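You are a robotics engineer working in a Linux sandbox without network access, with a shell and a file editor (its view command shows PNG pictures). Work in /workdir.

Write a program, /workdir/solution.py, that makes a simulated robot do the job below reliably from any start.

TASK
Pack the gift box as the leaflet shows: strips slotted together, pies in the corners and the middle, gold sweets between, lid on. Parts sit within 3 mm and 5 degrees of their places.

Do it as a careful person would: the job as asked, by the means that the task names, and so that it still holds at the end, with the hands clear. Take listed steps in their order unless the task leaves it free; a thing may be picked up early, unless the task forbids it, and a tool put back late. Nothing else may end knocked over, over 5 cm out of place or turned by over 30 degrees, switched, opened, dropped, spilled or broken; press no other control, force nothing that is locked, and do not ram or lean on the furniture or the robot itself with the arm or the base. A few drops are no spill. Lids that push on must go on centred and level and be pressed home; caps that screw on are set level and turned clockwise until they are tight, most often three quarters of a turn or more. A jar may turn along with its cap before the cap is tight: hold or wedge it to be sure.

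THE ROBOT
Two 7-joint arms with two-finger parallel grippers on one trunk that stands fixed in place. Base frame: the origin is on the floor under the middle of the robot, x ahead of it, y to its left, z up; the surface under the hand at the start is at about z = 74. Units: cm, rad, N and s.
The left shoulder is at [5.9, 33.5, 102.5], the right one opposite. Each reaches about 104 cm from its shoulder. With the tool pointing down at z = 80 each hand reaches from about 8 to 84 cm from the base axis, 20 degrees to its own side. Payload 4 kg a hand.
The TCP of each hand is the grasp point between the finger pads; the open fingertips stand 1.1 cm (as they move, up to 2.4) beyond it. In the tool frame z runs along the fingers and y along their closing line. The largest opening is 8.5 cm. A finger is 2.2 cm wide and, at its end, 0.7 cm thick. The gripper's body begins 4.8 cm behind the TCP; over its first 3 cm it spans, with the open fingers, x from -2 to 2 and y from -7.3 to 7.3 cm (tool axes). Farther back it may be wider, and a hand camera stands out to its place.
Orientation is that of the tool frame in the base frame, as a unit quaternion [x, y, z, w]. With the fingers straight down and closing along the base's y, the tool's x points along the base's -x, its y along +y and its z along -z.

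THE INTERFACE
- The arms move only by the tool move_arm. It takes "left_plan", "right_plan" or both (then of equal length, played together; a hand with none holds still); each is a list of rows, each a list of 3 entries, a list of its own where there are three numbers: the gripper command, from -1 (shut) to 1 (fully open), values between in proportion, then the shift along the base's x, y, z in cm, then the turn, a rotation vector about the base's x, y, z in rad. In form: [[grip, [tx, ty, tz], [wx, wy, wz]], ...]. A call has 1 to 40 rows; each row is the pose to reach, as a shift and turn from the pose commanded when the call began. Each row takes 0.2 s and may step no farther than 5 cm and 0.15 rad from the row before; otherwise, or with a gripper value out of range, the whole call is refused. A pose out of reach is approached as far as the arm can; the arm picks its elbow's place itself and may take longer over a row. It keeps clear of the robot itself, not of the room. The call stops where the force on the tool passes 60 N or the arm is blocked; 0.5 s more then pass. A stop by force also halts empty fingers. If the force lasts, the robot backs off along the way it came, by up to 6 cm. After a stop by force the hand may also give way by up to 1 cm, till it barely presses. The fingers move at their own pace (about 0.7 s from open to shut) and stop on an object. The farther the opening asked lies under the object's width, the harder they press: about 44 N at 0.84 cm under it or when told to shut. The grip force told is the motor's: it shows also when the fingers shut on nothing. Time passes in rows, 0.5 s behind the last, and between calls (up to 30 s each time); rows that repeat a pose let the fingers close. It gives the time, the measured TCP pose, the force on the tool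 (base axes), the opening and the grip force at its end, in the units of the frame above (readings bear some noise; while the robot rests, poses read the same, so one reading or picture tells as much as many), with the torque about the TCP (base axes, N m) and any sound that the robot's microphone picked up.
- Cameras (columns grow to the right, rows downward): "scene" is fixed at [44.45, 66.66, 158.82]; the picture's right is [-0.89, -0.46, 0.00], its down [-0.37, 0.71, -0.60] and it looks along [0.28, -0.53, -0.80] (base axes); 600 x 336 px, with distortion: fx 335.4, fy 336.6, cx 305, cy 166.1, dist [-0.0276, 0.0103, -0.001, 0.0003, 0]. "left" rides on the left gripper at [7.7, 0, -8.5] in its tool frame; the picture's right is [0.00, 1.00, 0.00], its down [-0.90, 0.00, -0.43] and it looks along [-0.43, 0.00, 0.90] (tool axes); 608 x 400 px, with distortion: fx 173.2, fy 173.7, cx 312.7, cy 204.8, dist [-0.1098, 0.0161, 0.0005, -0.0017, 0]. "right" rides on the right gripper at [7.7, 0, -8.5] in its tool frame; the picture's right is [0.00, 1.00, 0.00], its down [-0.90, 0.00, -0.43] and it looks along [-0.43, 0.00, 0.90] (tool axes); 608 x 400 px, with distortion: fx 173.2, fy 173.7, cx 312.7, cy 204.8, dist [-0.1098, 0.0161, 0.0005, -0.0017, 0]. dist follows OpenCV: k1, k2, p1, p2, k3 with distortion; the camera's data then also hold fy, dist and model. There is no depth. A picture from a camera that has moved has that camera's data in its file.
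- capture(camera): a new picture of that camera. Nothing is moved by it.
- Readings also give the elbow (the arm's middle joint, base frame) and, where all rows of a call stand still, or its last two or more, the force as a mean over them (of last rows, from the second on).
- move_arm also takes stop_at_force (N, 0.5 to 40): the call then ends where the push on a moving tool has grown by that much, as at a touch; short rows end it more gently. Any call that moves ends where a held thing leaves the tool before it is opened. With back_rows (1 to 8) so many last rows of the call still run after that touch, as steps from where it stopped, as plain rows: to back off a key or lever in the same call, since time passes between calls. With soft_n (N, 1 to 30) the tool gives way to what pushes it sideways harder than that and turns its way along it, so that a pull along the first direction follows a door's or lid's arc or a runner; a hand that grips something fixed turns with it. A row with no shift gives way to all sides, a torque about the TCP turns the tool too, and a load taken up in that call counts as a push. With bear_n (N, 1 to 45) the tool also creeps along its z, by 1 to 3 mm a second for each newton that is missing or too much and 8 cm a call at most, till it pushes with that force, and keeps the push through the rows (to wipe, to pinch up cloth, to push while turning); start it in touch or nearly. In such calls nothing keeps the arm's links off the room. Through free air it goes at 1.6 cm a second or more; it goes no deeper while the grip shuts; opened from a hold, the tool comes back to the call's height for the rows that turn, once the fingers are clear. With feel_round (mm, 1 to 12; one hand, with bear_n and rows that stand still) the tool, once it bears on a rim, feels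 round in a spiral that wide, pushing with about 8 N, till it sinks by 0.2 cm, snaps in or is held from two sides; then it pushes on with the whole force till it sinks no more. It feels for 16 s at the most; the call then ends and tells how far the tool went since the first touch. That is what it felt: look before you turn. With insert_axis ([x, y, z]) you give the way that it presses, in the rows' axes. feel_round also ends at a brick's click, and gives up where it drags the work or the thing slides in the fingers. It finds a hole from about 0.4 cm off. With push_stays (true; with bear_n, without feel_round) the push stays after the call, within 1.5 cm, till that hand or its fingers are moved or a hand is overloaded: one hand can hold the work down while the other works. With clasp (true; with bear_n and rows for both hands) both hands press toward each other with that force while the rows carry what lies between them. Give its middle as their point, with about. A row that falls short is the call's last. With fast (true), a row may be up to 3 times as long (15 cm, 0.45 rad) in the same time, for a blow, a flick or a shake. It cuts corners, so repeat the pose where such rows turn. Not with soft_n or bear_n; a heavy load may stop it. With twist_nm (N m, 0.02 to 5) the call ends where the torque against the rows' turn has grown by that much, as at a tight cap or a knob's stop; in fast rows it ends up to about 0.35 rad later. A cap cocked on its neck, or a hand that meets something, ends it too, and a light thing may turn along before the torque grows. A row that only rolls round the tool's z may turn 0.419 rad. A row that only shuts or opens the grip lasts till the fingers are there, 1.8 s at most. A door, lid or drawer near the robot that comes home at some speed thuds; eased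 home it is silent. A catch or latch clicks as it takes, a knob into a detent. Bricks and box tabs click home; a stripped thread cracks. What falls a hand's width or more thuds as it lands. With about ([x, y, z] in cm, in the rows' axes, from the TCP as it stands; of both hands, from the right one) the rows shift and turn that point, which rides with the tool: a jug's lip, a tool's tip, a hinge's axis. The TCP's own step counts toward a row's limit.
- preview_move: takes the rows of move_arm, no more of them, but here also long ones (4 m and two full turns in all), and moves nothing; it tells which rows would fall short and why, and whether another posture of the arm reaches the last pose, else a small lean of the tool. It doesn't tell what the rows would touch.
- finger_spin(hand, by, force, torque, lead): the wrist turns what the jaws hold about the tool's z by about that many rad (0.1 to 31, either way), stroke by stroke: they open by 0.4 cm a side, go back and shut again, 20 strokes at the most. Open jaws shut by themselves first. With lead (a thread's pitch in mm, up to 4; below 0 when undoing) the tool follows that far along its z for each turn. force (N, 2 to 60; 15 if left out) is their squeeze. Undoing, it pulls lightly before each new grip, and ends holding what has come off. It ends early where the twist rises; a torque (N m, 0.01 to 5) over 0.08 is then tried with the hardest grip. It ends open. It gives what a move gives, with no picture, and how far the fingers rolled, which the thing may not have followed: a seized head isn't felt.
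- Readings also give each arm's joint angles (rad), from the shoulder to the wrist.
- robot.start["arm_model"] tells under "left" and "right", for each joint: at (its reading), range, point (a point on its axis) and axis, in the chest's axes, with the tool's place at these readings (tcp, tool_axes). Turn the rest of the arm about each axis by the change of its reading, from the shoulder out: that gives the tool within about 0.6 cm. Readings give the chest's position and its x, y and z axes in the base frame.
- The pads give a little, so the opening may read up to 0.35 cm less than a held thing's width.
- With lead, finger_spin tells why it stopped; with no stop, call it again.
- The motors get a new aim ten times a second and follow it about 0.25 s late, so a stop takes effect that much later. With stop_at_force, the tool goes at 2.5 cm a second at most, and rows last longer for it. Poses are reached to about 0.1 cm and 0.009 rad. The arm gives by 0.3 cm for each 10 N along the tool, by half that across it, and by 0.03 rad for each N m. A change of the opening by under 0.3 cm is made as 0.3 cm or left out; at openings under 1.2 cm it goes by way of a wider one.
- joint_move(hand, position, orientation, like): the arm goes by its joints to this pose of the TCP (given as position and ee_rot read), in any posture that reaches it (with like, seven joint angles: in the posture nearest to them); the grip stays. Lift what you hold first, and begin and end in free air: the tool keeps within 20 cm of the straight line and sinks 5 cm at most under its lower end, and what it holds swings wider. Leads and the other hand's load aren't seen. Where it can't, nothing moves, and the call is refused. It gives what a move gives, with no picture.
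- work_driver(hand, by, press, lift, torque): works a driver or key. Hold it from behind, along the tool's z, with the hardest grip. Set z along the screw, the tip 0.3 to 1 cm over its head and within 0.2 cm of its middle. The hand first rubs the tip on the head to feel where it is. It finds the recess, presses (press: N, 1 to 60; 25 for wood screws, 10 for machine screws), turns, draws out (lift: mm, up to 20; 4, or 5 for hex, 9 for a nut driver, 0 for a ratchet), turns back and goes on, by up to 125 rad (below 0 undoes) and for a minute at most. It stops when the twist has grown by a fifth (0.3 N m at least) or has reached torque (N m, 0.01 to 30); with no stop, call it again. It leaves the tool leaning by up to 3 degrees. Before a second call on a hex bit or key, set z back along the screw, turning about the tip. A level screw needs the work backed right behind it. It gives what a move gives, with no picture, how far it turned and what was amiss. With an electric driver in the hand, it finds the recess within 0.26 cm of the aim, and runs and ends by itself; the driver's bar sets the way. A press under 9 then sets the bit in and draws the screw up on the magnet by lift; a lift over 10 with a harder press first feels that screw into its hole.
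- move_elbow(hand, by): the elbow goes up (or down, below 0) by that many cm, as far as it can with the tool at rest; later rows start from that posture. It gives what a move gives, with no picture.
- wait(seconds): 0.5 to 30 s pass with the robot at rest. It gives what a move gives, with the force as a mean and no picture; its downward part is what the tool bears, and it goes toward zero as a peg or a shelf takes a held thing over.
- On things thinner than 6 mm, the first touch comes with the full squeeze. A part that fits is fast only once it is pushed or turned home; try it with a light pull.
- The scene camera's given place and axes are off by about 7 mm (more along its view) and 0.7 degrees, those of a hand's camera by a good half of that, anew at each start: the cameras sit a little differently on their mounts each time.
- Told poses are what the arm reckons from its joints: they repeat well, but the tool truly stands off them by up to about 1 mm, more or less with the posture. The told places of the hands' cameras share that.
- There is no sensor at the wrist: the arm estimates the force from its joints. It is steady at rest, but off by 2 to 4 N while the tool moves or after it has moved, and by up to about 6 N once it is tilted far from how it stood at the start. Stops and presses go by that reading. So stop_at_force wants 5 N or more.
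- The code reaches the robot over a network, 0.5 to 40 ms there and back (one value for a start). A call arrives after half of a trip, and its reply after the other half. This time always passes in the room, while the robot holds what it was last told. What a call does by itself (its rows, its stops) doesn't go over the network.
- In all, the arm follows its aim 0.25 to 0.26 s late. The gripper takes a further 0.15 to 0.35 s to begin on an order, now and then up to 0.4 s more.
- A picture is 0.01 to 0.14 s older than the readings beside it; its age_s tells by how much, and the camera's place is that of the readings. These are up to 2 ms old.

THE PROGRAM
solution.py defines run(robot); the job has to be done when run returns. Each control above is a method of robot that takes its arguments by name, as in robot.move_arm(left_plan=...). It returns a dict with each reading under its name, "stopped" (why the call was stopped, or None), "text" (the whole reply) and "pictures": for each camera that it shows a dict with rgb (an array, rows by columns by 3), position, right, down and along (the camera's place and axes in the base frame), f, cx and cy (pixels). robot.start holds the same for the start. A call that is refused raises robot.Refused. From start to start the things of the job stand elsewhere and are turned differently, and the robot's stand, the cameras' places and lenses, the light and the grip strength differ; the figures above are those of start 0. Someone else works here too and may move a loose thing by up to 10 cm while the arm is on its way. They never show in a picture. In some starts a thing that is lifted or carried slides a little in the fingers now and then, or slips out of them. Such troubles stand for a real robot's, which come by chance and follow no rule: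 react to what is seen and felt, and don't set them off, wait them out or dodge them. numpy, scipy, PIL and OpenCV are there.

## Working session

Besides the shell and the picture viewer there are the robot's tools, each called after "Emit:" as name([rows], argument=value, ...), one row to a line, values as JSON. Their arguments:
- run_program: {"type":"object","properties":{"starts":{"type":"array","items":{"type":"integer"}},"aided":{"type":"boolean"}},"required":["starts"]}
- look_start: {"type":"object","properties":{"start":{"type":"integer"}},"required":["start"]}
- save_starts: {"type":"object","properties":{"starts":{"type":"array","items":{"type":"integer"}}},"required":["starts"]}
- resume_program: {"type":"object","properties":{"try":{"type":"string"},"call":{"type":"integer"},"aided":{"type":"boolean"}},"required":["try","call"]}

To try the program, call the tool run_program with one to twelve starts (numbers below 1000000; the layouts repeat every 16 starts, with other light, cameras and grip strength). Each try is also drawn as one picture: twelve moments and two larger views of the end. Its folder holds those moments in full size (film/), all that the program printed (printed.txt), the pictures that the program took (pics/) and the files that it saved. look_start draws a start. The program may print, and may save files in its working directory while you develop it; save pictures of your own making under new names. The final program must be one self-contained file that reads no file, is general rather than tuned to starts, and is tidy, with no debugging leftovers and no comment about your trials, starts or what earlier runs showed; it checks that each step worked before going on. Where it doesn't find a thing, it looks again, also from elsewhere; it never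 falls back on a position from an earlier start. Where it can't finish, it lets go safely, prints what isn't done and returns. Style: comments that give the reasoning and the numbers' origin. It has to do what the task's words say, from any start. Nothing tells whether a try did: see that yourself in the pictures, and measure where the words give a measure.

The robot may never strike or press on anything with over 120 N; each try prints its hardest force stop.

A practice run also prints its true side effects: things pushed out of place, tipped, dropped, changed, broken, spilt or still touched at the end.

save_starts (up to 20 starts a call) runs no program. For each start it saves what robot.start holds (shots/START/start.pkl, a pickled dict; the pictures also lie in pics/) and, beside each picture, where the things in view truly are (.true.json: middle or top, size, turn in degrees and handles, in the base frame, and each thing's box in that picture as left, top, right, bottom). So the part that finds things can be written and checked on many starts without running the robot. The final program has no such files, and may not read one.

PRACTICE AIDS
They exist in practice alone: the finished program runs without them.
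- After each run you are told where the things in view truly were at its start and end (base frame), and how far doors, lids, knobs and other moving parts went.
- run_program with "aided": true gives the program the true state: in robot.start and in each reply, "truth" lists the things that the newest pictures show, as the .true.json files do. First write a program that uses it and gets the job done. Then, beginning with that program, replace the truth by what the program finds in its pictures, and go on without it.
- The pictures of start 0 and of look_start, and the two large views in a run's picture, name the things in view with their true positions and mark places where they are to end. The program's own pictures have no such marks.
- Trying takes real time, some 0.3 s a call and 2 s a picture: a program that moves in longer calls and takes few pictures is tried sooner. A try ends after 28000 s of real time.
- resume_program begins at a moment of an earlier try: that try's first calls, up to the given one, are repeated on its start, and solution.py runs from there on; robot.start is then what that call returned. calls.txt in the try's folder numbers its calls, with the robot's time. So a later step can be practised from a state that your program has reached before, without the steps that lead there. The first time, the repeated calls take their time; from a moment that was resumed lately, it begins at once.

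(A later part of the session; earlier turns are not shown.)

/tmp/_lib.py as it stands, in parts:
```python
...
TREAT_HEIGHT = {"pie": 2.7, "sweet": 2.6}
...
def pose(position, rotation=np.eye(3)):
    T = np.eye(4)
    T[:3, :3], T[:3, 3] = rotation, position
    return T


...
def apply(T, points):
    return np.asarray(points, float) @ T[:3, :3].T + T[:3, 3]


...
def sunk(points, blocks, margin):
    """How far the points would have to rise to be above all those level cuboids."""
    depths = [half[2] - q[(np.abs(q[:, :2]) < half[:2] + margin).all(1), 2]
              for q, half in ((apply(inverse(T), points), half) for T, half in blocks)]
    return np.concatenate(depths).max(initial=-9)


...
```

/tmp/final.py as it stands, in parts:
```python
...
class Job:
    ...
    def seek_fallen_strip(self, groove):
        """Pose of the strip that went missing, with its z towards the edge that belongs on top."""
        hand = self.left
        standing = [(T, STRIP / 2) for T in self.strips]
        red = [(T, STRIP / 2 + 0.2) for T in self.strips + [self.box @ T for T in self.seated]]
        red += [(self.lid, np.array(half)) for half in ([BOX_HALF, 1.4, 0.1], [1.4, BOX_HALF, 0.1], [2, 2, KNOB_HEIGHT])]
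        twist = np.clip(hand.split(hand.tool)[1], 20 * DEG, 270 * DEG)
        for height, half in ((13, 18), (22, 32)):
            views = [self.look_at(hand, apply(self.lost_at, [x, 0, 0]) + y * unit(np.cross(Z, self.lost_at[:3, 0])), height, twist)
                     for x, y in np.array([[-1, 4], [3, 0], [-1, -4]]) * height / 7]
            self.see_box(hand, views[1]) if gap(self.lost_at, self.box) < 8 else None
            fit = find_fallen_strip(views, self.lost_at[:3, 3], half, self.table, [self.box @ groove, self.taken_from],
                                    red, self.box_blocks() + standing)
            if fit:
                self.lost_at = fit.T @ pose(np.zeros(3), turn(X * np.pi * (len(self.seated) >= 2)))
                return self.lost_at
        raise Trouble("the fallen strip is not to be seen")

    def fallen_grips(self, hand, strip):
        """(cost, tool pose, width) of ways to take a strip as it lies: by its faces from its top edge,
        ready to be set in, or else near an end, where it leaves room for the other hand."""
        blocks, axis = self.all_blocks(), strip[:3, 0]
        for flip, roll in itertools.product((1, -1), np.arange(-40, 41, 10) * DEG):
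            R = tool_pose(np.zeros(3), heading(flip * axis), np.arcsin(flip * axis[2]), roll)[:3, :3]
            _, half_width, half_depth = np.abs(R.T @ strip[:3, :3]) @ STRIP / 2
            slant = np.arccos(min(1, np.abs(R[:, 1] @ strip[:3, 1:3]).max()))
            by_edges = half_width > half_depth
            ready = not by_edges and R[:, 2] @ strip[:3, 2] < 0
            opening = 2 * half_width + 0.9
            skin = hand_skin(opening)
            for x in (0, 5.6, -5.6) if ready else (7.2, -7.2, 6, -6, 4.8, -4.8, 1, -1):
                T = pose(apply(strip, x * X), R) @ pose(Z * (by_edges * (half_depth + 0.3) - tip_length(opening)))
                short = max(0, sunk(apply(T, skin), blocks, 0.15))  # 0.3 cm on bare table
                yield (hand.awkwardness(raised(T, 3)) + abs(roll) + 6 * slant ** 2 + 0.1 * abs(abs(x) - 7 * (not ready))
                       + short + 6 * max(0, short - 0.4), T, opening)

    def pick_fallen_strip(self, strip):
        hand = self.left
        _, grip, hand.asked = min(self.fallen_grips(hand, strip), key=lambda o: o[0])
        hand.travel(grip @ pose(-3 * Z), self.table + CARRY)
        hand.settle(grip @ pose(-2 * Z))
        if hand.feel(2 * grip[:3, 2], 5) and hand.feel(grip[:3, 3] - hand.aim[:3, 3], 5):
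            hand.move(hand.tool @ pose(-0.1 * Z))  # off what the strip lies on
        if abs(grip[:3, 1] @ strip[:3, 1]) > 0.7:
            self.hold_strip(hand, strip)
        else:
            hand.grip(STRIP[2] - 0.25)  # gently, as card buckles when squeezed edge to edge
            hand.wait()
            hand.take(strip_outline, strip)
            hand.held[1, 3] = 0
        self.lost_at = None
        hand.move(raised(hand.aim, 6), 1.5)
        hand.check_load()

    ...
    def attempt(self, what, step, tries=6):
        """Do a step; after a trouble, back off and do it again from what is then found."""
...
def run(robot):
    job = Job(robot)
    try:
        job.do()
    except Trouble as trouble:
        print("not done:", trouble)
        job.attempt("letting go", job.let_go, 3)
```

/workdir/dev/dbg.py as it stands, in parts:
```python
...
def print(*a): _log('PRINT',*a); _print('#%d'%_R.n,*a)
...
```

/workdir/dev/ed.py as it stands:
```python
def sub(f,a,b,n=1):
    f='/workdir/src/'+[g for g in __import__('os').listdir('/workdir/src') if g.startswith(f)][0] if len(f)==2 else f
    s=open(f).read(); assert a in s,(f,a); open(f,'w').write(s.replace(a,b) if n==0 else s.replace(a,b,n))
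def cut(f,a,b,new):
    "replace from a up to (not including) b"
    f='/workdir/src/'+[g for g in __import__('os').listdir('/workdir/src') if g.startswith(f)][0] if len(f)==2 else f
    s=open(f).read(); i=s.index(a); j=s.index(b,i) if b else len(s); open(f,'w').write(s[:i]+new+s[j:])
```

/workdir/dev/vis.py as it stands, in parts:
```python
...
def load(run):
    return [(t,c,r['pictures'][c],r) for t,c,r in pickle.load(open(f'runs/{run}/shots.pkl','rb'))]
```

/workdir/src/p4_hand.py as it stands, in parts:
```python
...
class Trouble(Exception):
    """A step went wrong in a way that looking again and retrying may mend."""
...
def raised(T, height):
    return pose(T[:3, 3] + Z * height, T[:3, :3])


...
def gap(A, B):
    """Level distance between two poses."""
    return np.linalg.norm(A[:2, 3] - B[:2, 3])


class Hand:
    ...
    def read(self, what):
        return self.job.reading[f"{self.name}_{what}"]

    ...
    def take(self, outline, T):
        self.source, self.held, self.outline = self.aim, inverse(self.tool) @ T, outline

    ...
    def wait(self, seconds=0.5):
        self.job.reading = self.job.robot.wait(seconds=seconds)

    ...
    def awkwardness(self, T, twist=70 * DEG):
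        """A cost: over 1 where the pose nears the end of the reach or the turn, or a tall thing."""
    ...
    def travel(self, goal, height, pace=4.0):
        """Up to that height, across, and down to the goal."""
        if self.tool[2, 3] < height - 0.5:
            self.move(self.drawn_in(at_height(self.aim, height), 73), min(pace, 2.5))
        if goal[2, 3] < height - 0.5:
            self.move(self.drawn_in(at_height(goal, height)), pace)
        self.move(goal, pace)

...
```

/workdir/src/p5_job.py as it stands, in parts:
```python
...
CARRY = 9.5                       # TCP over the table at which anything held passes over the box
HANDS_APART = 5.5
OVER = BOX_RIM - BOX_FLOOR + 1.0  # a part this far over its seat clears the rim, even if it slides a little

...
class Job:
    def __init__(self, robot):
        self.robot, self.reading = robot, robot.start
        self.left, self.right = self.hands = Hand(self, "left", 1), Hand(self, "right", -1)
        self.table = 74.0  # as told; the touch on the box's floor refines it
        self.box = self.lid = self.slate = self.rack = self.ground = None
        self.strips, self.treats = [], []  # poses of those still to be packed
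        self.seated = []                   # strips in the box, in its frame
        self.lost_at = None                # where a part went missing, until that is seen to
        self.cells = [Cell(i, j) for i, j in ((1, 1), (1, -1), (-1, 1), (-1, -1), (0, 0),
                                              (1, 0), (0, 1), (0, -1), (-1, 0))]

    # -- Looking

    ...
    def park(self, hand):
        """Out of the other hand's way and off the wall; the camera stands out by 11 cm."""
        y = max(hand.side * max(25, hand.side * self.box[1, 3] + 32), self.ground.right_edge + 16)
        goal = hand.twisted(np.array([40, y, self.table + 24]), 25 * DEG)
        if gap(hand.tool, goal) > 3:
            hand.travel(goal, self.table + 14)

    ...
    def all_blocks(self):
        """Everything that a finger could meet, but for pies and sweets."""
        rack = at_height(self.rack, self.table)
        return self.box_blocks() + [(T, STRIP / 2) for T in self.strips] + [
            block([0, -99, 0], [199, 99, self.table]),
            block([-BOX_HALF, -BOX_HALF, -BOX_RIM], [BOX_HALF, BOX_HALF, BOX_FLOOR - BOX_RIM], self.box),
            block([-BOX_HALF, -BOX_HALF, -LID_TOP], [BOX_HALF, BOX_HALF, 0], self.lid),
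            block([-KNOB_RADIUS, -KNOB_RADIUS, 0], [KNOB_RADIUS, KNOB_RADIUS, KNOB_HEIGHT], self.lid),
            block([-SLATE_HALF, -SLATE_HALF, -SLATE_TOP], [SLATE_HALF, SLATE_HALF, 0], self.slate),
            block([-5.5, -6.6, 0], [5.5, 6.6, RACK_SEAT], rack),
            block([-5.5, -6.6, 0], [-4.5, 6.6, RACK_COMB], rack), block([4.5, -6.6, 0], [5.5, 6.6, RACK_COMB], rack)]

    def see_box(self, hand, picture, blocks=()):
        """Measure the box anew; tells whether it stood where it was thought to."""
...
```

```bash
cd /workdir && cat src/p8* src/p9*; cat dev/drop.py dev/mk.sh dev/state.py dev/dbg.py
```

```text
    # -- Lid

    def knob_grip(self):
        """The most upright grip on the knob that is in reach, the camera on top where it leans."""
        hand = self.left
        for pitch in np.arange(0, 76, 2.5) * DEG:
            # The lowest corner of a fingertip stays 0.45 cm over the lid.
            height = 0.45 + tip_length(2 * KNOB_RADIUS) * np.cos(pitch) + 1.1 * np.sin(pitch)
            back = (height - KNOB_HEIGHT / 2) * np.tan(pitch) * 0.5
            point = self.lid[:3, 3] + height * Z - min(back, 0.8) * along(hand.azimuth(self.lid[:3, 3]))
            grip = hand.twisted(point, np.pi, -pitch)
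            if hand.stretch(raised(grip, 5)) < REACH[1] + pitch:
                break
        return grip

    def see_lid(self):
        """Measure the lid from two sides; after a fall it may lie on something, and aslant."""
        hand = self.left
        near = (self.lid if self.lost_at is None else self.lost_at)[:3, 3]

        def find(picture, half):
            guesses = [f for z in (LID_TOP, 2.8, BOX_RIM + LID_PLATE) for f in find_lid(picture, near, half, self.table + z)[:2]]
            return trusted(sorted((Fit(lid_outline, f.T, [picture], (1, 1, 2, 2, 2, 1), 1.2) for f in guesses),
                                  key=lambda f: -f.count), 90)

        T = self.seek("the lid", hand, near, find).T
        views = [self.look_at(hand, T[:3, 3], 14, twist * DEG) for twist in (45, 135)]
        fit = trusted([Fit(lid_outline, T, views, (1, 1, 2, 2, 2, 1), 1.0)])
        if not fit:
            raise Trouble("the lid does not stay in one place")
        self.lid, self.lost_at = fit.T, None

    def lid_sits(self):
        """Riding on one wall, the lid would stand 0.3 cm high in the middle and lean by 2 degrees."""
        T = inverse(self.box) @ self.lid
        return abs(T[2, 3] - LID_PLATE) < 0.2 and np.hypot(*T[:2, 2]) < 1 * DEG and gap(self.lid, self.box) < 2

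    def pick_lid(self):
        hand = self.left
        hand.asked = 6.5
        grip = inverse(self.lid) @ self.knob_grip()
        hand.travel(hand.drawn_in(raised(self.lid @ grip, 4.5)), self.table + CARRY + 2)
        fit = trusted([Fit(lid_outline, self.lid, [self.look(hand)], reach=1.0)], 80)
        if not fit:
            self.lost_at = self.lid
            raise Trouble("the lid is no longer where it was")
        self.lid = fit.T
        hand.settle(raised(self.lid @ grip, 2.5))
        if hand.lower((self.lid @ grip)[2, 3], step=0.4) > 0.3:
            self.lost_at = self.lid
            raise Trouble("the fingers met something over the knob")
        hand.grip(0)
        if abs(hand.opening - 2 * KNOB_RADIUS) > 0.4:
            self.lost_at = self.lid
            raise Trouble("the fingers missed the knob")
        hand.take(lid_outline, self.lid)

    def post_watch(self):
        """The lid will hide the box from its own hand's camera, so the right one watches from
        27 cm to the side; its picture is widest along the fingers' closing line."""
        hand, options = self.right, []
        self.park(self.left)
        for angle, flip in itertools.product(np.array([-90, -120, -60]) * DEG, (1, -1)):
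            yaw = angle + flip * np.pi / 2
            T = tool_pose(self.box[:3, 3] + 27 * along(angle) + 7 * along(yaw) + 15 * Z, yaw)
            options.append((hand.awkwardness(T) + abs(angle + np.pi / 2) + max(0, self.ground.right_edge + 12 - T[1, 3]), T))
        hand.asked = 0
        hand.travel(min(options, key=lambda o: o[0])[1], self.table + 14)
        if not self.see_box(self.left, self.look_at(self.left, self.box[:3, 3], 11, 120 * DEG)):
            raise Trouble("the box has been moved")
        self.watched = self.watch_box(self.box)

    def watch_box(self, guess, blocks=()):
        """Where the right hand's camera sees the box."""
        picture = self.look(self.right)
        fits = [Fit(box_outline, guess, [picture], reach=0.4, blocks=blocks)]
        if not trusted(fits, 50):
            fits = [Fit(box_outline, at_height(f.T, guess[2, 3]), [picture], reach=0.8, blocks=blocks)
                    for f in find_box(picture, guess[:3, 3], 24, self.table)]
        fit = trusted(fits, 50)
        if not fit:
            raise Trouble("the box is not to be seen")
        return squared(fit.T, heading(guess[:3, 0]))

    def place_lid(self):
        hand = self.left
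        # Of the lid's four turns, one that keeps a leaning wrist on its own side of the box.
        seats = [flat(0, 0, LID_PLATE, k * np.pi / 2) for k in range(4)]
        seat = min(seats, key=lambda T: hand.awkwardness(self.box @ T @ inverse(hand.held))
                   + max(0, (self.box @ T @ inverse(hand.held))[1, 2]))
        goal = raised(self.box @ seat @ inverse(hand.held), 5)
        hand.move(hand.drawn_in(at_height(hand.aim, max(goal[2, 3] - 2.5, hand.aim[2, 3] + 2)), 73), 2)
        # Straight back first: the leaflet stands beside the lid's way to the box.
        hand.move(pose([min(hand.aim[0, 3], goal[0, 3] + 8), *hand.aim[1:3, 3]], hand.aim[:3, :3]), 3)
        hand.move(goal, 3)
        seen = self.watch_box(self.watched, [block([-9.2, -9.2, -1.2], [9.2, 9.2, 2], hand.tool @ hand.held)])
        if gap(seen, self.watched) > 0.15:
            self.box, self.watched = seen @ inverse(self.watched) @ self.box, seen
        for _ in range(2):
            fit = Fit(lid_outline, hand.tool @ hand.held, [self.look(hand)], FREE, 1.0)
            hand.check_load()
            if not trusted([fit], 60):
                raise Trouble("the lid is not in the fingers as it was")
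            hand.held = inverse(hand.tool) @ fit.T
            goal = self.box @ seat @ inverse(hand.held)
            hand.settle(raised(goal, 1.2), 2)
        if hand.lower(goal[2, 3] - 0.15, force=8, step=0.2) > 0.5:  # the plug, 0.6 cm deep, rides on the rim
            hand.send([(np.zeros(3), np.zeros(3))] * 2, bear_n=6, feel_round=3, insert_axis=[0, 0, -1])
            hand.aim = hand.tool
        hand.release(5.5)
        self.lid = self.box @ seat
        hand.move(raised(hand.aim, 5), 2)

    def close_box(self):
        hand = self.left
        if self.lost_at is not None:
            self.see_lid()
        if not (hand.holding or self.lid_sits()):
            self.pick_lid()
        if hand.holding:
            self.place_lid()
            self.see_lid()
        if not self.lid_sits():
            raise Trouble("the lid does not sit in the box")

    # -- The whole

    def back_off(self, hand):
        """Straight up to a safe height, with the load if it is still there."""
        if hand.tool[2, 3] < self.table + CARRY:
            if not hand.still_holds():
                hand.release(min(max(hand.asked, hand.opening + 0.4), 8.5))
            hand.move(hand.drawn_in(at_height(hand.aim, self.table + CARRY), 73), 2)

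    def attempt(self, what, step, tries=6):
        """Do a step; after a trouble, back off and do it again from what is then found."""
        for k in range(tries):
            try:
                for hand in self.hands * (k > 0):
                    self.back_off(hand)
                return step()
            except (Trouble, self.robot.Refused) as trouble:
                print(f"{what}: {trouble}")
        raise Trouble(f"gave up on {what}")

    def let_go(self):
        """Put back whatever is held, and lift both hands clear."""
        for hand in self.hands:
            if hand.still_holds():
                hand.travel(raised(hand.source, 3), self.table + CARRY, 3)
                hand.lower(hand.source[2, 3], force=5)
                hand.release(min(hand.opening + 0.8, 8.5))
            self.back_off(hand)

    def do(self):
        self.attempt("the elbow", self.tuck_elbow, 2)
        self.attempt("the survey", self.survey, 2)
        self.attempt("the box", self.fetch_box)
        self.attempt("the table's height", self.touch_floor, 3)
        for hand in (self.right, self.left):
            self.attempt("a camera", lambda: self.calibrate(hand), 3)
        z = BOX_FLOOR + STRIP[2] / 2 - BOX_RIM
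        for groove in (flat(GROOVE, 0, z, np.pi / 2), flat(-GROOVE, 0, z, np.pi / 2),
                       flat(0, -GROOVE, z), flat(0, GROOVE, z)):
            self.attempt("a strip", lambda: self.pack_strip(groove), 8)
        self.attempt("the box", self.fetch_box)
        self.pack_treats()
        self.attempt("the box", self.post_watch)
        self.attempt("the lid", self.close_box, 8)
        for hand in self.hands:
            self.attempt("the hands", lambda: self.park(hand))


def run(robot):
    job = Job(robot)
    try:
        job.do()
    except Trouble as trouble:
        print("not done:", trouble)
        job.attempt("letting go", job.let_go, 3)

# test harness: open the fingers part way through the next level carry, as a slip would
_DROPS=[]
_send0=Hand.send
def _send(self,steps,**o):
    if _DROPS and self.holding and not o and np.hypot(*steps[-1][0][:2])>8 and abs(steps[-1][0][2])<3 and _ARMED:
        f=_DROPS.pop(0); _ARMED.clear()
        if f is None: return _send0(self,steps)
        k=min(int(f*len(steps)),len(steps)-1); g0=2*self.asked/8.5-1; g1=2*(self.opening+1.0)/8.5-1
        steps=steps[:k+2]+[steps[min(k+1,len(steps)-1)]]*2; start=self.aim
        self.job.reading=self.job.robot.move_arm(**{self.name+'_plan':[[float(g1 if i>=k-1 else g0),s.tolist(),w.tolist()] for i,(s,w) in enumerate(steps)]})
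        self.aim=self.tool; self.wait(); _send0(self,[(np.zeros(3),np.zeros(3))]); print('DROP',f,_f(self.tool[:3,3]))
        self.check_load(); return 'left the tool'
    return _send0(self,steps,**o)
Hand.send=_send; _ARMED=[]
_GROOVES=[flat(x,y,BOX_FLOOR+STRIP[2]/2-BOX_RIM,a) for x,y,a in((GROOVE,0,np.pi/2),(-GROOVE,0,np.pi/2),(0,-GROOVE,0),(0,GROOVE,0))]
def _strips(robot):
    job=_restore(robot)
    for g in _GROOVES[len(job.seated):]:
        _ARMED[:]=[1]; job.attempt('a strip',lambda: job.pack_strip(g),4); print('seated',len(job.seated))
    job.park(job.right); job.look_at(job.left,job.box[:3,3],11,70*DEG)
#!/bin/bash
cd /workdir; cat src/p*.py > /tmp/final.py; cat /tmp/final.py dev/dbg.py $@ > solution.py; python3 -m py_compile solution.py && python3 -m pyflakes /tmp/final.py 2>/dev/null
# usage: state.py run call -> /tmp/state.py, which defines _restore(robot) giving the Job as it was after that call
import sys,zlib,base64
exec(open('/workdir/dev/rp.py').read())
run,call=sys.argv[1],int(sys.argv[2]); cache=f'/workdir/runs/{run}/state{call}.py'
if not os.path.exists(cache):
    ns={'__name__':'x'}; exec(open(f'/workdir/runs/{run}/solution.py').read(),ns); R=Replay(run); R.rec=R.rec[:call+1]; J=[]
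    i0=ns['Job'].__init__
    def init(self,r): J.append(self); i0(self,r)
    ns['Job'].__init__=init; ns['_print']=lambda *a:None
    try: ns['run'](R)
    except SystemExit: pass
    j=J[0]; skip=('robot','reading','left','right','hands','ground','cells')
    st=dict(job={k:v for k,v in vars(j).items() if k not in skip and not k.startswith('_')},ground={k:v for k,v in vars(j.ground).items() if k!='points'},filled=[c.filled for c in j.cells],
            hands=[{k:v for k,v in vars(h).items() if k!='job' and not callable(v)} for h in j.hands])
    open(cache,'w').write('_ST=%r\n'%base64.b64encode(zlib.compress(pickle.dumps(st))))
open('/tmp/state.py','w').write(open(cache).read()+'''
def _restore(robot):
    import zlib,base64
    st=_pk.loads(zlib.decompress(base64.b64decode(_ST))); j=Job(robot); vars(j).update(st['job'])
    j.ground=Ground.__new__(Ground); vars(j.ground).update(st['ground']); a=np.arange(-65,65+1e-6,.5); j.ground.points=np.stack(np.meshgrid(a+65,a,indexing='ij'),-1)
    for c,f in zip(j.cells,st['filled']): c.filled=f
    for h,d in zip(j.hands,st['hands']): vars(h).update(d); h.aim=h.tool
    return j
''')


# ---------------- development logging (not part of the final program) ----------------
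import pickle as _pk, traceback as _tb, time as _tm
_LOG=[]; _REC=[]
def _f(v): return np.array2string(np.asarray(v,float),precision=2,suppress_small=True,separator=',',max_line_width=400).replace(' ','')
def _log(*a): _LOG.append(' '.join(str(x) for x in a))
class _Rob:
    def __init__(s,r): s.r=r; s.start=r.start; s.Refused=r.Refused; s.truth={}; s.n=0; s.rec('start',{},r.start)
    def rec(s,name,kw,out):
        o={k:v for k,v in out.items() if k!='pictures'}
        o['pictures']={c:dict(p,rgb=cv2.imencode('.png',np.asarray(p['rgb']))[1]) for c,p in out.get('pictures',{}).items()}
        _REC.append((name,kw,o)); s.last_truth=out.get('truth') or []
    def __getattr__(s,name):
        def call(**kw):
            out=getattr(s.r,name)(**kw); s.n+=1; s.rec(name,kw,out)
            if 'leant' in out.get('text',''): print([l for l in out['text'].split('\n') if 'leant' in l])
            if name=='move_arm':
                h='left' if 'left_plan' in kw else 'right'; rows=kw[h+'_plan']
                _log('   #%d t%.0f'%(s.n,out['time']),h[0],len(rows),_f(rows[-1][1]),'->',_f(out[h+'_position']),'w%.2f/%.2f'%((rows[-1][0]+1)*4.25,out[h+'_grip_width']),'g%.1f'%out[h+'_grasp_force'],'F',_f(out[h+'_wrist_force']),'j7 %.2f'%out[h+'_joint angles'][6],'e',np.round(out[h+'_elbow']).astype(int).tolist(),out['stopped'] or '',*[f'{k}={out[k]}' for k in out if 'sound' in k or 'heard' in k])
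            elif name=='capture': _log('   #%d'%s.n,'capture',kw['camera'])
            else: _log('   #%d'%s.n,name)
            return out
        return call
_fit0=Fit.__init__
def _fit(self,outline,guess,pictures,*a,**k):
    _fit0(self,outline,guess,pictures,*a,**k)
    import sys
    who=sys._getframe(1).f_code.co_name
    if who.startswith('find_') or who.startswith('<') or who=='loose_treats' or not hasattr(self,'step'): return
    nm={box_outline:'wooden',lid_outline:'lid',strip_outline:'card',TREAT_OUTLINE['pie']:'pie',TREAT_OUTLINE['sweet']:'sweet'}.get(outline,'?')
    ts=[t for t in _R.last_truth if nm in t['name']]; e=''
    if ts:
        t=min(ts,key=lambda t:np.linalg.norm(np.array(t['centre'][:2])-self.T[:2,3]))
        e='TRUE-est %s tilt %s'%(_f(np.array(t['centre'])-self.T[:3,3]-[0,0,{'wooden':-2.1,'lid':.5,'card':0,'pie':1.35,'sweet':1.3}[nm]]),t.get('tilt'))
    _log('  FIT',who,nm,'n%d s%.2f'%(self.count,self.share),_f(self.T[:3,3]),'step',_f(self.step*[1,1,1,57,57,57,1]),e,('mount '+_f(k['mount']*[1,1,1,57,57,57])) if 'mount' in k else '')
Fit.__init__=_fit
def _wrap(name):
    f=getattr(Job,name)
    def g(self,*a,**k):
        _log('>>',name,'#%d'%_R.n); return f(self,*a,**k)
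    setattr(Job,name,g)
for _n in [n for n in vars(Job) if n.split('_')[0] in('pick','place','calibrate','fetch','touch','survey','seek','let','mend','rescue','relay','centre','take','press','post','close','hand','right')]: _wrap(_n)
_LOOKS={}; _look0=Job.look
def _look(self,hand=None):
    import copy
    p=_look0(self,hand)
    if hand and hand.holding and _R.last_truth:
        t=min(_R.last_truth,key=lambda t:np.linalg.norm(np.array(t.get('centre',[0,0,0]))-hand.tool[:3,3]))
        _log('  INHAND',t['name'],_f(apply(inverse(hand.tool),t['centre'])),'tilt',t.get('tilt'),'turn',t.get('yaw'))
    _LOOKS[_R.n]=copy.deepcopy(dict(cam=p.camera,mount=p.mount,blocks=p.blocks,box=self.box,lid=self.lid,seated=self.seated,table=self.table,tool=hand and hand.tool,opening=hand and hand.opening,yellow=getattr(self,'yellow',None)))
    return p
Job.look=_look
_run=run; _print=print
def print(*a): _log('PRINT',*a); _print('#%d'%_R.n,*a)
def run(robot):
    global _R
    _R=_Rob(robot); t0=_tm.time()
    try: _run(_R)
    except Exception: _log(_tb.format_exc()); _print(_tb.format_exc()[-900:])
    _print('calls',_R.n,'real %.0f'%(_tm.time()-t0))
    if type(robot).__name__!='Replay':
        open('log.txt','w').write('\n'.join(_LOG)+'\n'); _pk.dump(_REC,open('rec.pkl','wb')); _pk.dump(_LOOKS,open('looks.pkl','wb'))
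```

```bash
cd /workdir && cat dev/ed.py dev/res.py; ls shots | head -30; python3 - <<'E'
import json,glob
f=sorted(glob.glob('shots/1/pics/*scene*.true.json'))[0]
d=json.load(open(f))
for t in (d if isinstance(d,list) else d['things']): print({k:v for k,v in t.items() if k!='box'})
E
```

```text
def sub(f,a,b,n=1):
    f='/workdir/src/'+[g for g in __import__('os').listdir('/workdir/src') if g.startswith(f)][0] if len(f)==2 else f
    s=open(f).read(); assert a in s,(f,a); open(f,'w').write(s.replace(a,b) if n==0 else s.replace(a,b,n))
def cut(f,a,b,new):
    "replace from a up to (not including) b"
    f='/workdir/src/'+[g for g in __import__('os').listdir('/workdir/src') if g.startswith(f)][0] if len(f)==2 else f
    s=open(f).read(); i=s.index(a); j=s.index(b,i) if b else len(s); open(f,'w').write(s[:i]+new+s[j:])
# usage: res.py runs/... : outcome of runs; montage of the last look into the box and the lid -> /tmp/m.png
exec(open('/workdir/dev/rp.py').read())
ims=[]
for run in sys.argv[1:]:
    run=run.rstrip('/'); rec=pickle.load(open(f'{run}/rec.pkl','rb')); log=open(f'{run}/log.txt').read().split('\n')
    S=shots(run[5:]); s=run[5:]+': '
    ks=[int(l.split('#')[1]) for l in log if l.startswith('>> take_stock')]
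    if ks:
        p=S[min(k for k in S if k>ks[-1])]; B=Fit(box_outline,p.st['box'],[p],reach=.35).T
        tb=[t for t in p.truth if 'wooden' in t['name']]
        if tb:
            T=flat(*tb[0]['centre'],heading(B[:3,0])); off=[]
            for t in p.truth:
                q=apply(inverse(T),t['centre']) if 'centre' in t else None
                if any(w in t['name'] for w in('pie','sweet')): off.append((np.hypot(*(q[:2]-np.round(q[:2]/5.634)*5.634)),t['tilt']))
            s+='true off max %.2f tilt %d n%d; '%(*np.max(off,0),len(off))
        F=[Fit(TREAT_OUTLINE['sweet' if (i+j)%2 else 'pie'],B@pose([i*5.634,j*5.634,-3.7]),[p],SLIDING,.9) for i in(-1,0,1) for j in(-1,0,1)]
        s+='seen off max %.2f share min %.2f; '%(max(np.hypot(*f.step[:2]) for f in F),min(f.share for f in F))
        im=Map(p,B[:3,3],11,B[2,3]-1.5,.1,heading(B[:3,0])).rgb[::-1,::-1].copy(); cv2.putText(im,run[9:],(5,14),0,.5,(0,0,255)); 
        q=S[max(S)]; ims.append(np.vstack([im,Map(q,B[:3,3],11,B[2,3]+.4,.1,heading(B[:3,0])).rgb[::-1,::-1]]))
    s+='elbow y %.0f; '%min(o['right_elbow'][1] for n,k,o in rec[3:] if 'right_elbow' in o)
    s+='pie peaks %s; '%[round(o['right_grasp_force']) for n,k,o in rec if 'right_plan' in k and 3.5<(k['right_plan'][-1][0]+1)*4.25<3.9 and o['right_grasp_force']>6]
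    s+='lid '+' '.join(l.split('step')[1].split('TRUE')[0].strip() for l in log if 'FIT see_lid' in l)[-60:]
    print(s)
if ims: tiles(ims,min(len(ims),6),scale=1)
0
1
10
11
12
13
14
15
2
3
4
5
6
7
8
9
{'name': 'wooden gift box', 'centre': [59.3, -2.4, 76.1], 'size': [18.0, 18.0, 4.2], 'yaw': -93.0, 'tilt': 0, 'foot_top_z': [74.0, 78.2]}
{'name': 'slotted card strip', 'centre': [50.3, 20.2, 75.7], 'size': [17.1, 0.3, 2.2], 'yaw': -99.0, 'tilt': 0, 'foot_top_z': [74.6, 76.8]}
{'name': 'slotted card strip', 'centre': [53.8, 19.6, 75.7], 'size': [17.1, 0.3, 2.2], 'yaw': -99.0, 'tilt': 0, 'foot_top_z': [74.6, 76.8]}
{'name': 'slotted card strip', 'centre': [57.4, 19.1, 75.7], 'size': [17.1, 0.3, 2.2], 'yaw': -99.0, 'tilt': 180, 'foot_top_z': [74.6, 76.8]}
{'name': 'slotted card strip', 'centre': [61.0, 18.5, 75.7], 'size': [17.1, 0.3, 2.2], 'yaw': -99.0, 'tilt': 180, 'foot_top_z': [74.6, 76.8]}
{'name': 'little pie', 'centre': [53.3, -24.4, 76.2], 'size': [4.0, 4.0, 2.7], 'yaw': -84.0, 'tilt': 0, 'foot_top_z': [74.8, 77.5]}
{'name': 'foil wrapped sweet', 'centre': [61.9, -38.0, 76.1], 'size': [3.5, 3.5, 2.6], 'yaw': -47.0, 'tilt': 0, 'foot_top_z': [74.8, 77.4]}
{'name': 'little pie', 'centre': [54.0, -31.6, 76.2], 'size': [4.0, 4.0, 2.7], 'yaw': -10.0, 'tilt': 0, 'foot_top_z': [74.8, 77.5]}
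{'name': 'foil wrapped sweet', 'centre': [67.6, -23.0, 76.1], 'size': [3.5, 3.5, 2.6], 'yaw': 27.0, 'tilt': 0, 'foot_top_z': [74.8, 77.4]}
{'name': 'little pie', 'centre': [54.7, -38.7, 76.2], 'size': [4.0, 4.0, 2.7], 'yaw': 64.0, 'tilt': 0, 'foot_top_z': [74.8, 77.5]}
{'name': 'foil wrapped sweet', 'centre': [68.3, -30.1, 76.1], 'size': [3.5, 3.5, 2.6], 'yaw': 101.0, 'tilt': 0, 'foot_top_z': [74.8, 77.4]}
{'name': 'little pie', 'centre': [60.5, -23.7, 76.2], 'size': [4.0, 4.0, 2.7], 'yaw': 138.0, 'tilt': 0, 'foot_top_z': [74.8, 77.5]}
{'name': 'foil wrapped sweet', 'centre': [69.1, -37.3, 76.1], 'size': [3.5, 3.5, 2.6], 'yaw': 175.0, 'tilt': 0, 'foot_top_z': [74.8, 77.4]}
{'name': 'little pie', 'centre': [61.2, -30.9, 76.2], 'size': [4.0, 4.0, 2.7], 'yaw': -148.0, 'tilt': 0, 'foot_top_z': [74.8, 77.5]}
{'name': 'gift box lid', 'centre': [78.0, 23.9, 75.5], 'size': [18.0, 18.0, 3.1], 'yaw': -120.0, 'tilt': 0, 'foot_top_z': [74.0, 77.1]}
{'name': 'slate board', 'centre': [61.2, -30.9, 74.4], 'size': [23.0, 23.0, 0.8], 'yaw': -84.0, 'tilt': 0, 'foot_top_z': [74.0, 74.8]}
```

```bash
cd /workdir && python3 - <<'E'
exec(open('dev/ed.py').read())
sub('p5','HANDS_APART = 5.5\n','HANDS_APART = 5.5                 # along a strip that both hold: their bodies are 4 cm thick\n')
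sub('p5','''        self.lost_at = None                # where a part went missing, until that is seen to
''','''        self.lost_at = None                # where a part went missing, until that is seen to
        self.taken_from = None             # where the last strip was picked up
        self.tried = []                    # grips already tried on a fallen part
        self.yellow = self.firmness = self.watched = None
''')
sub('p5','''        """Everything that a finger could meet, but for pies and sweets."""''','''        """Everything that a finger could meet, but for pies and sweets. The rack is a plate of
        11 by 13.2 cm with a comb, 1 cm wide, along each of its long sides."""''')
sub('p6','''            self.see_box(hand, views[1]) if gap(self.lost_at, self.box) < 8 else None
''','''            if gap(self.lost_at, self.box) < 8:
                self.see_box(hand, views[1])
''')
sub('p6','''            for x in (0, 5.6, -5.6) if ready else (7.2, -7.2, 6, -6, 4.8, -4.8, 1, -1):''','''            for x in (0, 5.6, -5.6) if ready else (7.2, -7.2, 6.4, -6.4, 5.6, -5.6, 4.8, -4.8, 0.8, -0.8):''')
sub('p6','''                short = max(0, sunk(apply(T, skin), blocks, 0.15))  # 0.3 cm on bare table
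                yield (hand.awkwardness(raised(T, 3)) + abs(roll) + 6 * slant ** 2 + 0.1 * abs(abs(x) - 7 * (not ready))
                       + short + 6 * max(0, short - 0.4), T, opening)''','''                # How much too early the fingers would be stopped: 0.3 cm on the bare table.
                short = max(0, sunk(apply(T, skin), blocks, 0.3))
                yield (hand.awkwardness(raised(T, 3)) + abs(roll) + 6 * slant ** 2 + 0.1 * abs(abs(x) - 7 * (not ready))
                       + 3 * short + 6 * max(0, short - 0.4) + sum(gap(T, old) < 1 for old in self.tried), T, opening)''')
sub('p6','''        hand.travel(grip @ pose(-3 * Z), self.table + CARRY)
''','''        self.tried.append(grip)
        hand.travel(grip @ pose(-3 * Z), self.table + CARRY)
''')
sub('p6','''            hand.wait()
            hand.take(strip_outline, strip)
''','''            hand.wait()
            if hand.read("grasp_force") < 1:
                raise Trouble("the fingers missed the strip")
            hand.take(strip_outline, strip)
''')
sub('p6','''        self.lost_at = None
        self.seated.append(groove)''','''        self.lost_at, self.tried = None, []
        self.seated.append(groove)''')
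cut('p9','def run(robot):',None,'''def run(robot):
    job = Job(robot)
    for step in (job.do, lambda: job.attempt("letting go", job.let_go, 3)):
        try:
            step()
        except Trouble as trouble:
            print(trouble)
    print(job.report())
''')
sub('p9','''            self.attempt("the hands", lambda: self.park(hand))
''','''            self.attempt("the hands", lambda: self.park(hand))

    def report(self):
        missing = {"strips": 4 - len(self.seated), "lid": int(not self.closed)}
        for kind in TREAT_HEIGHT:
            missing[kind + "s"] = sum(cell.kind == kind and not cell.centred for cell in self.cells)
        left = ", ".join(f"{what} ({count})" for what, count in missing.items() if count)
        return "Not in place: " + left if left else "The box is packed and closed."
''')
sub('p9','''        self.attempt("the lid", self.close_box, 8)
''','''        self.attempt("the lid", self.close_box, 8)
        self.closed = True
''')
sub('p5','''        self.yellow = self.firmness = self.watched = None
''','''        self.yellow = self.firmness = self.watched = None
        self.closed = False
''')
E
dev/mk.sh
```

```text
(no output)
```

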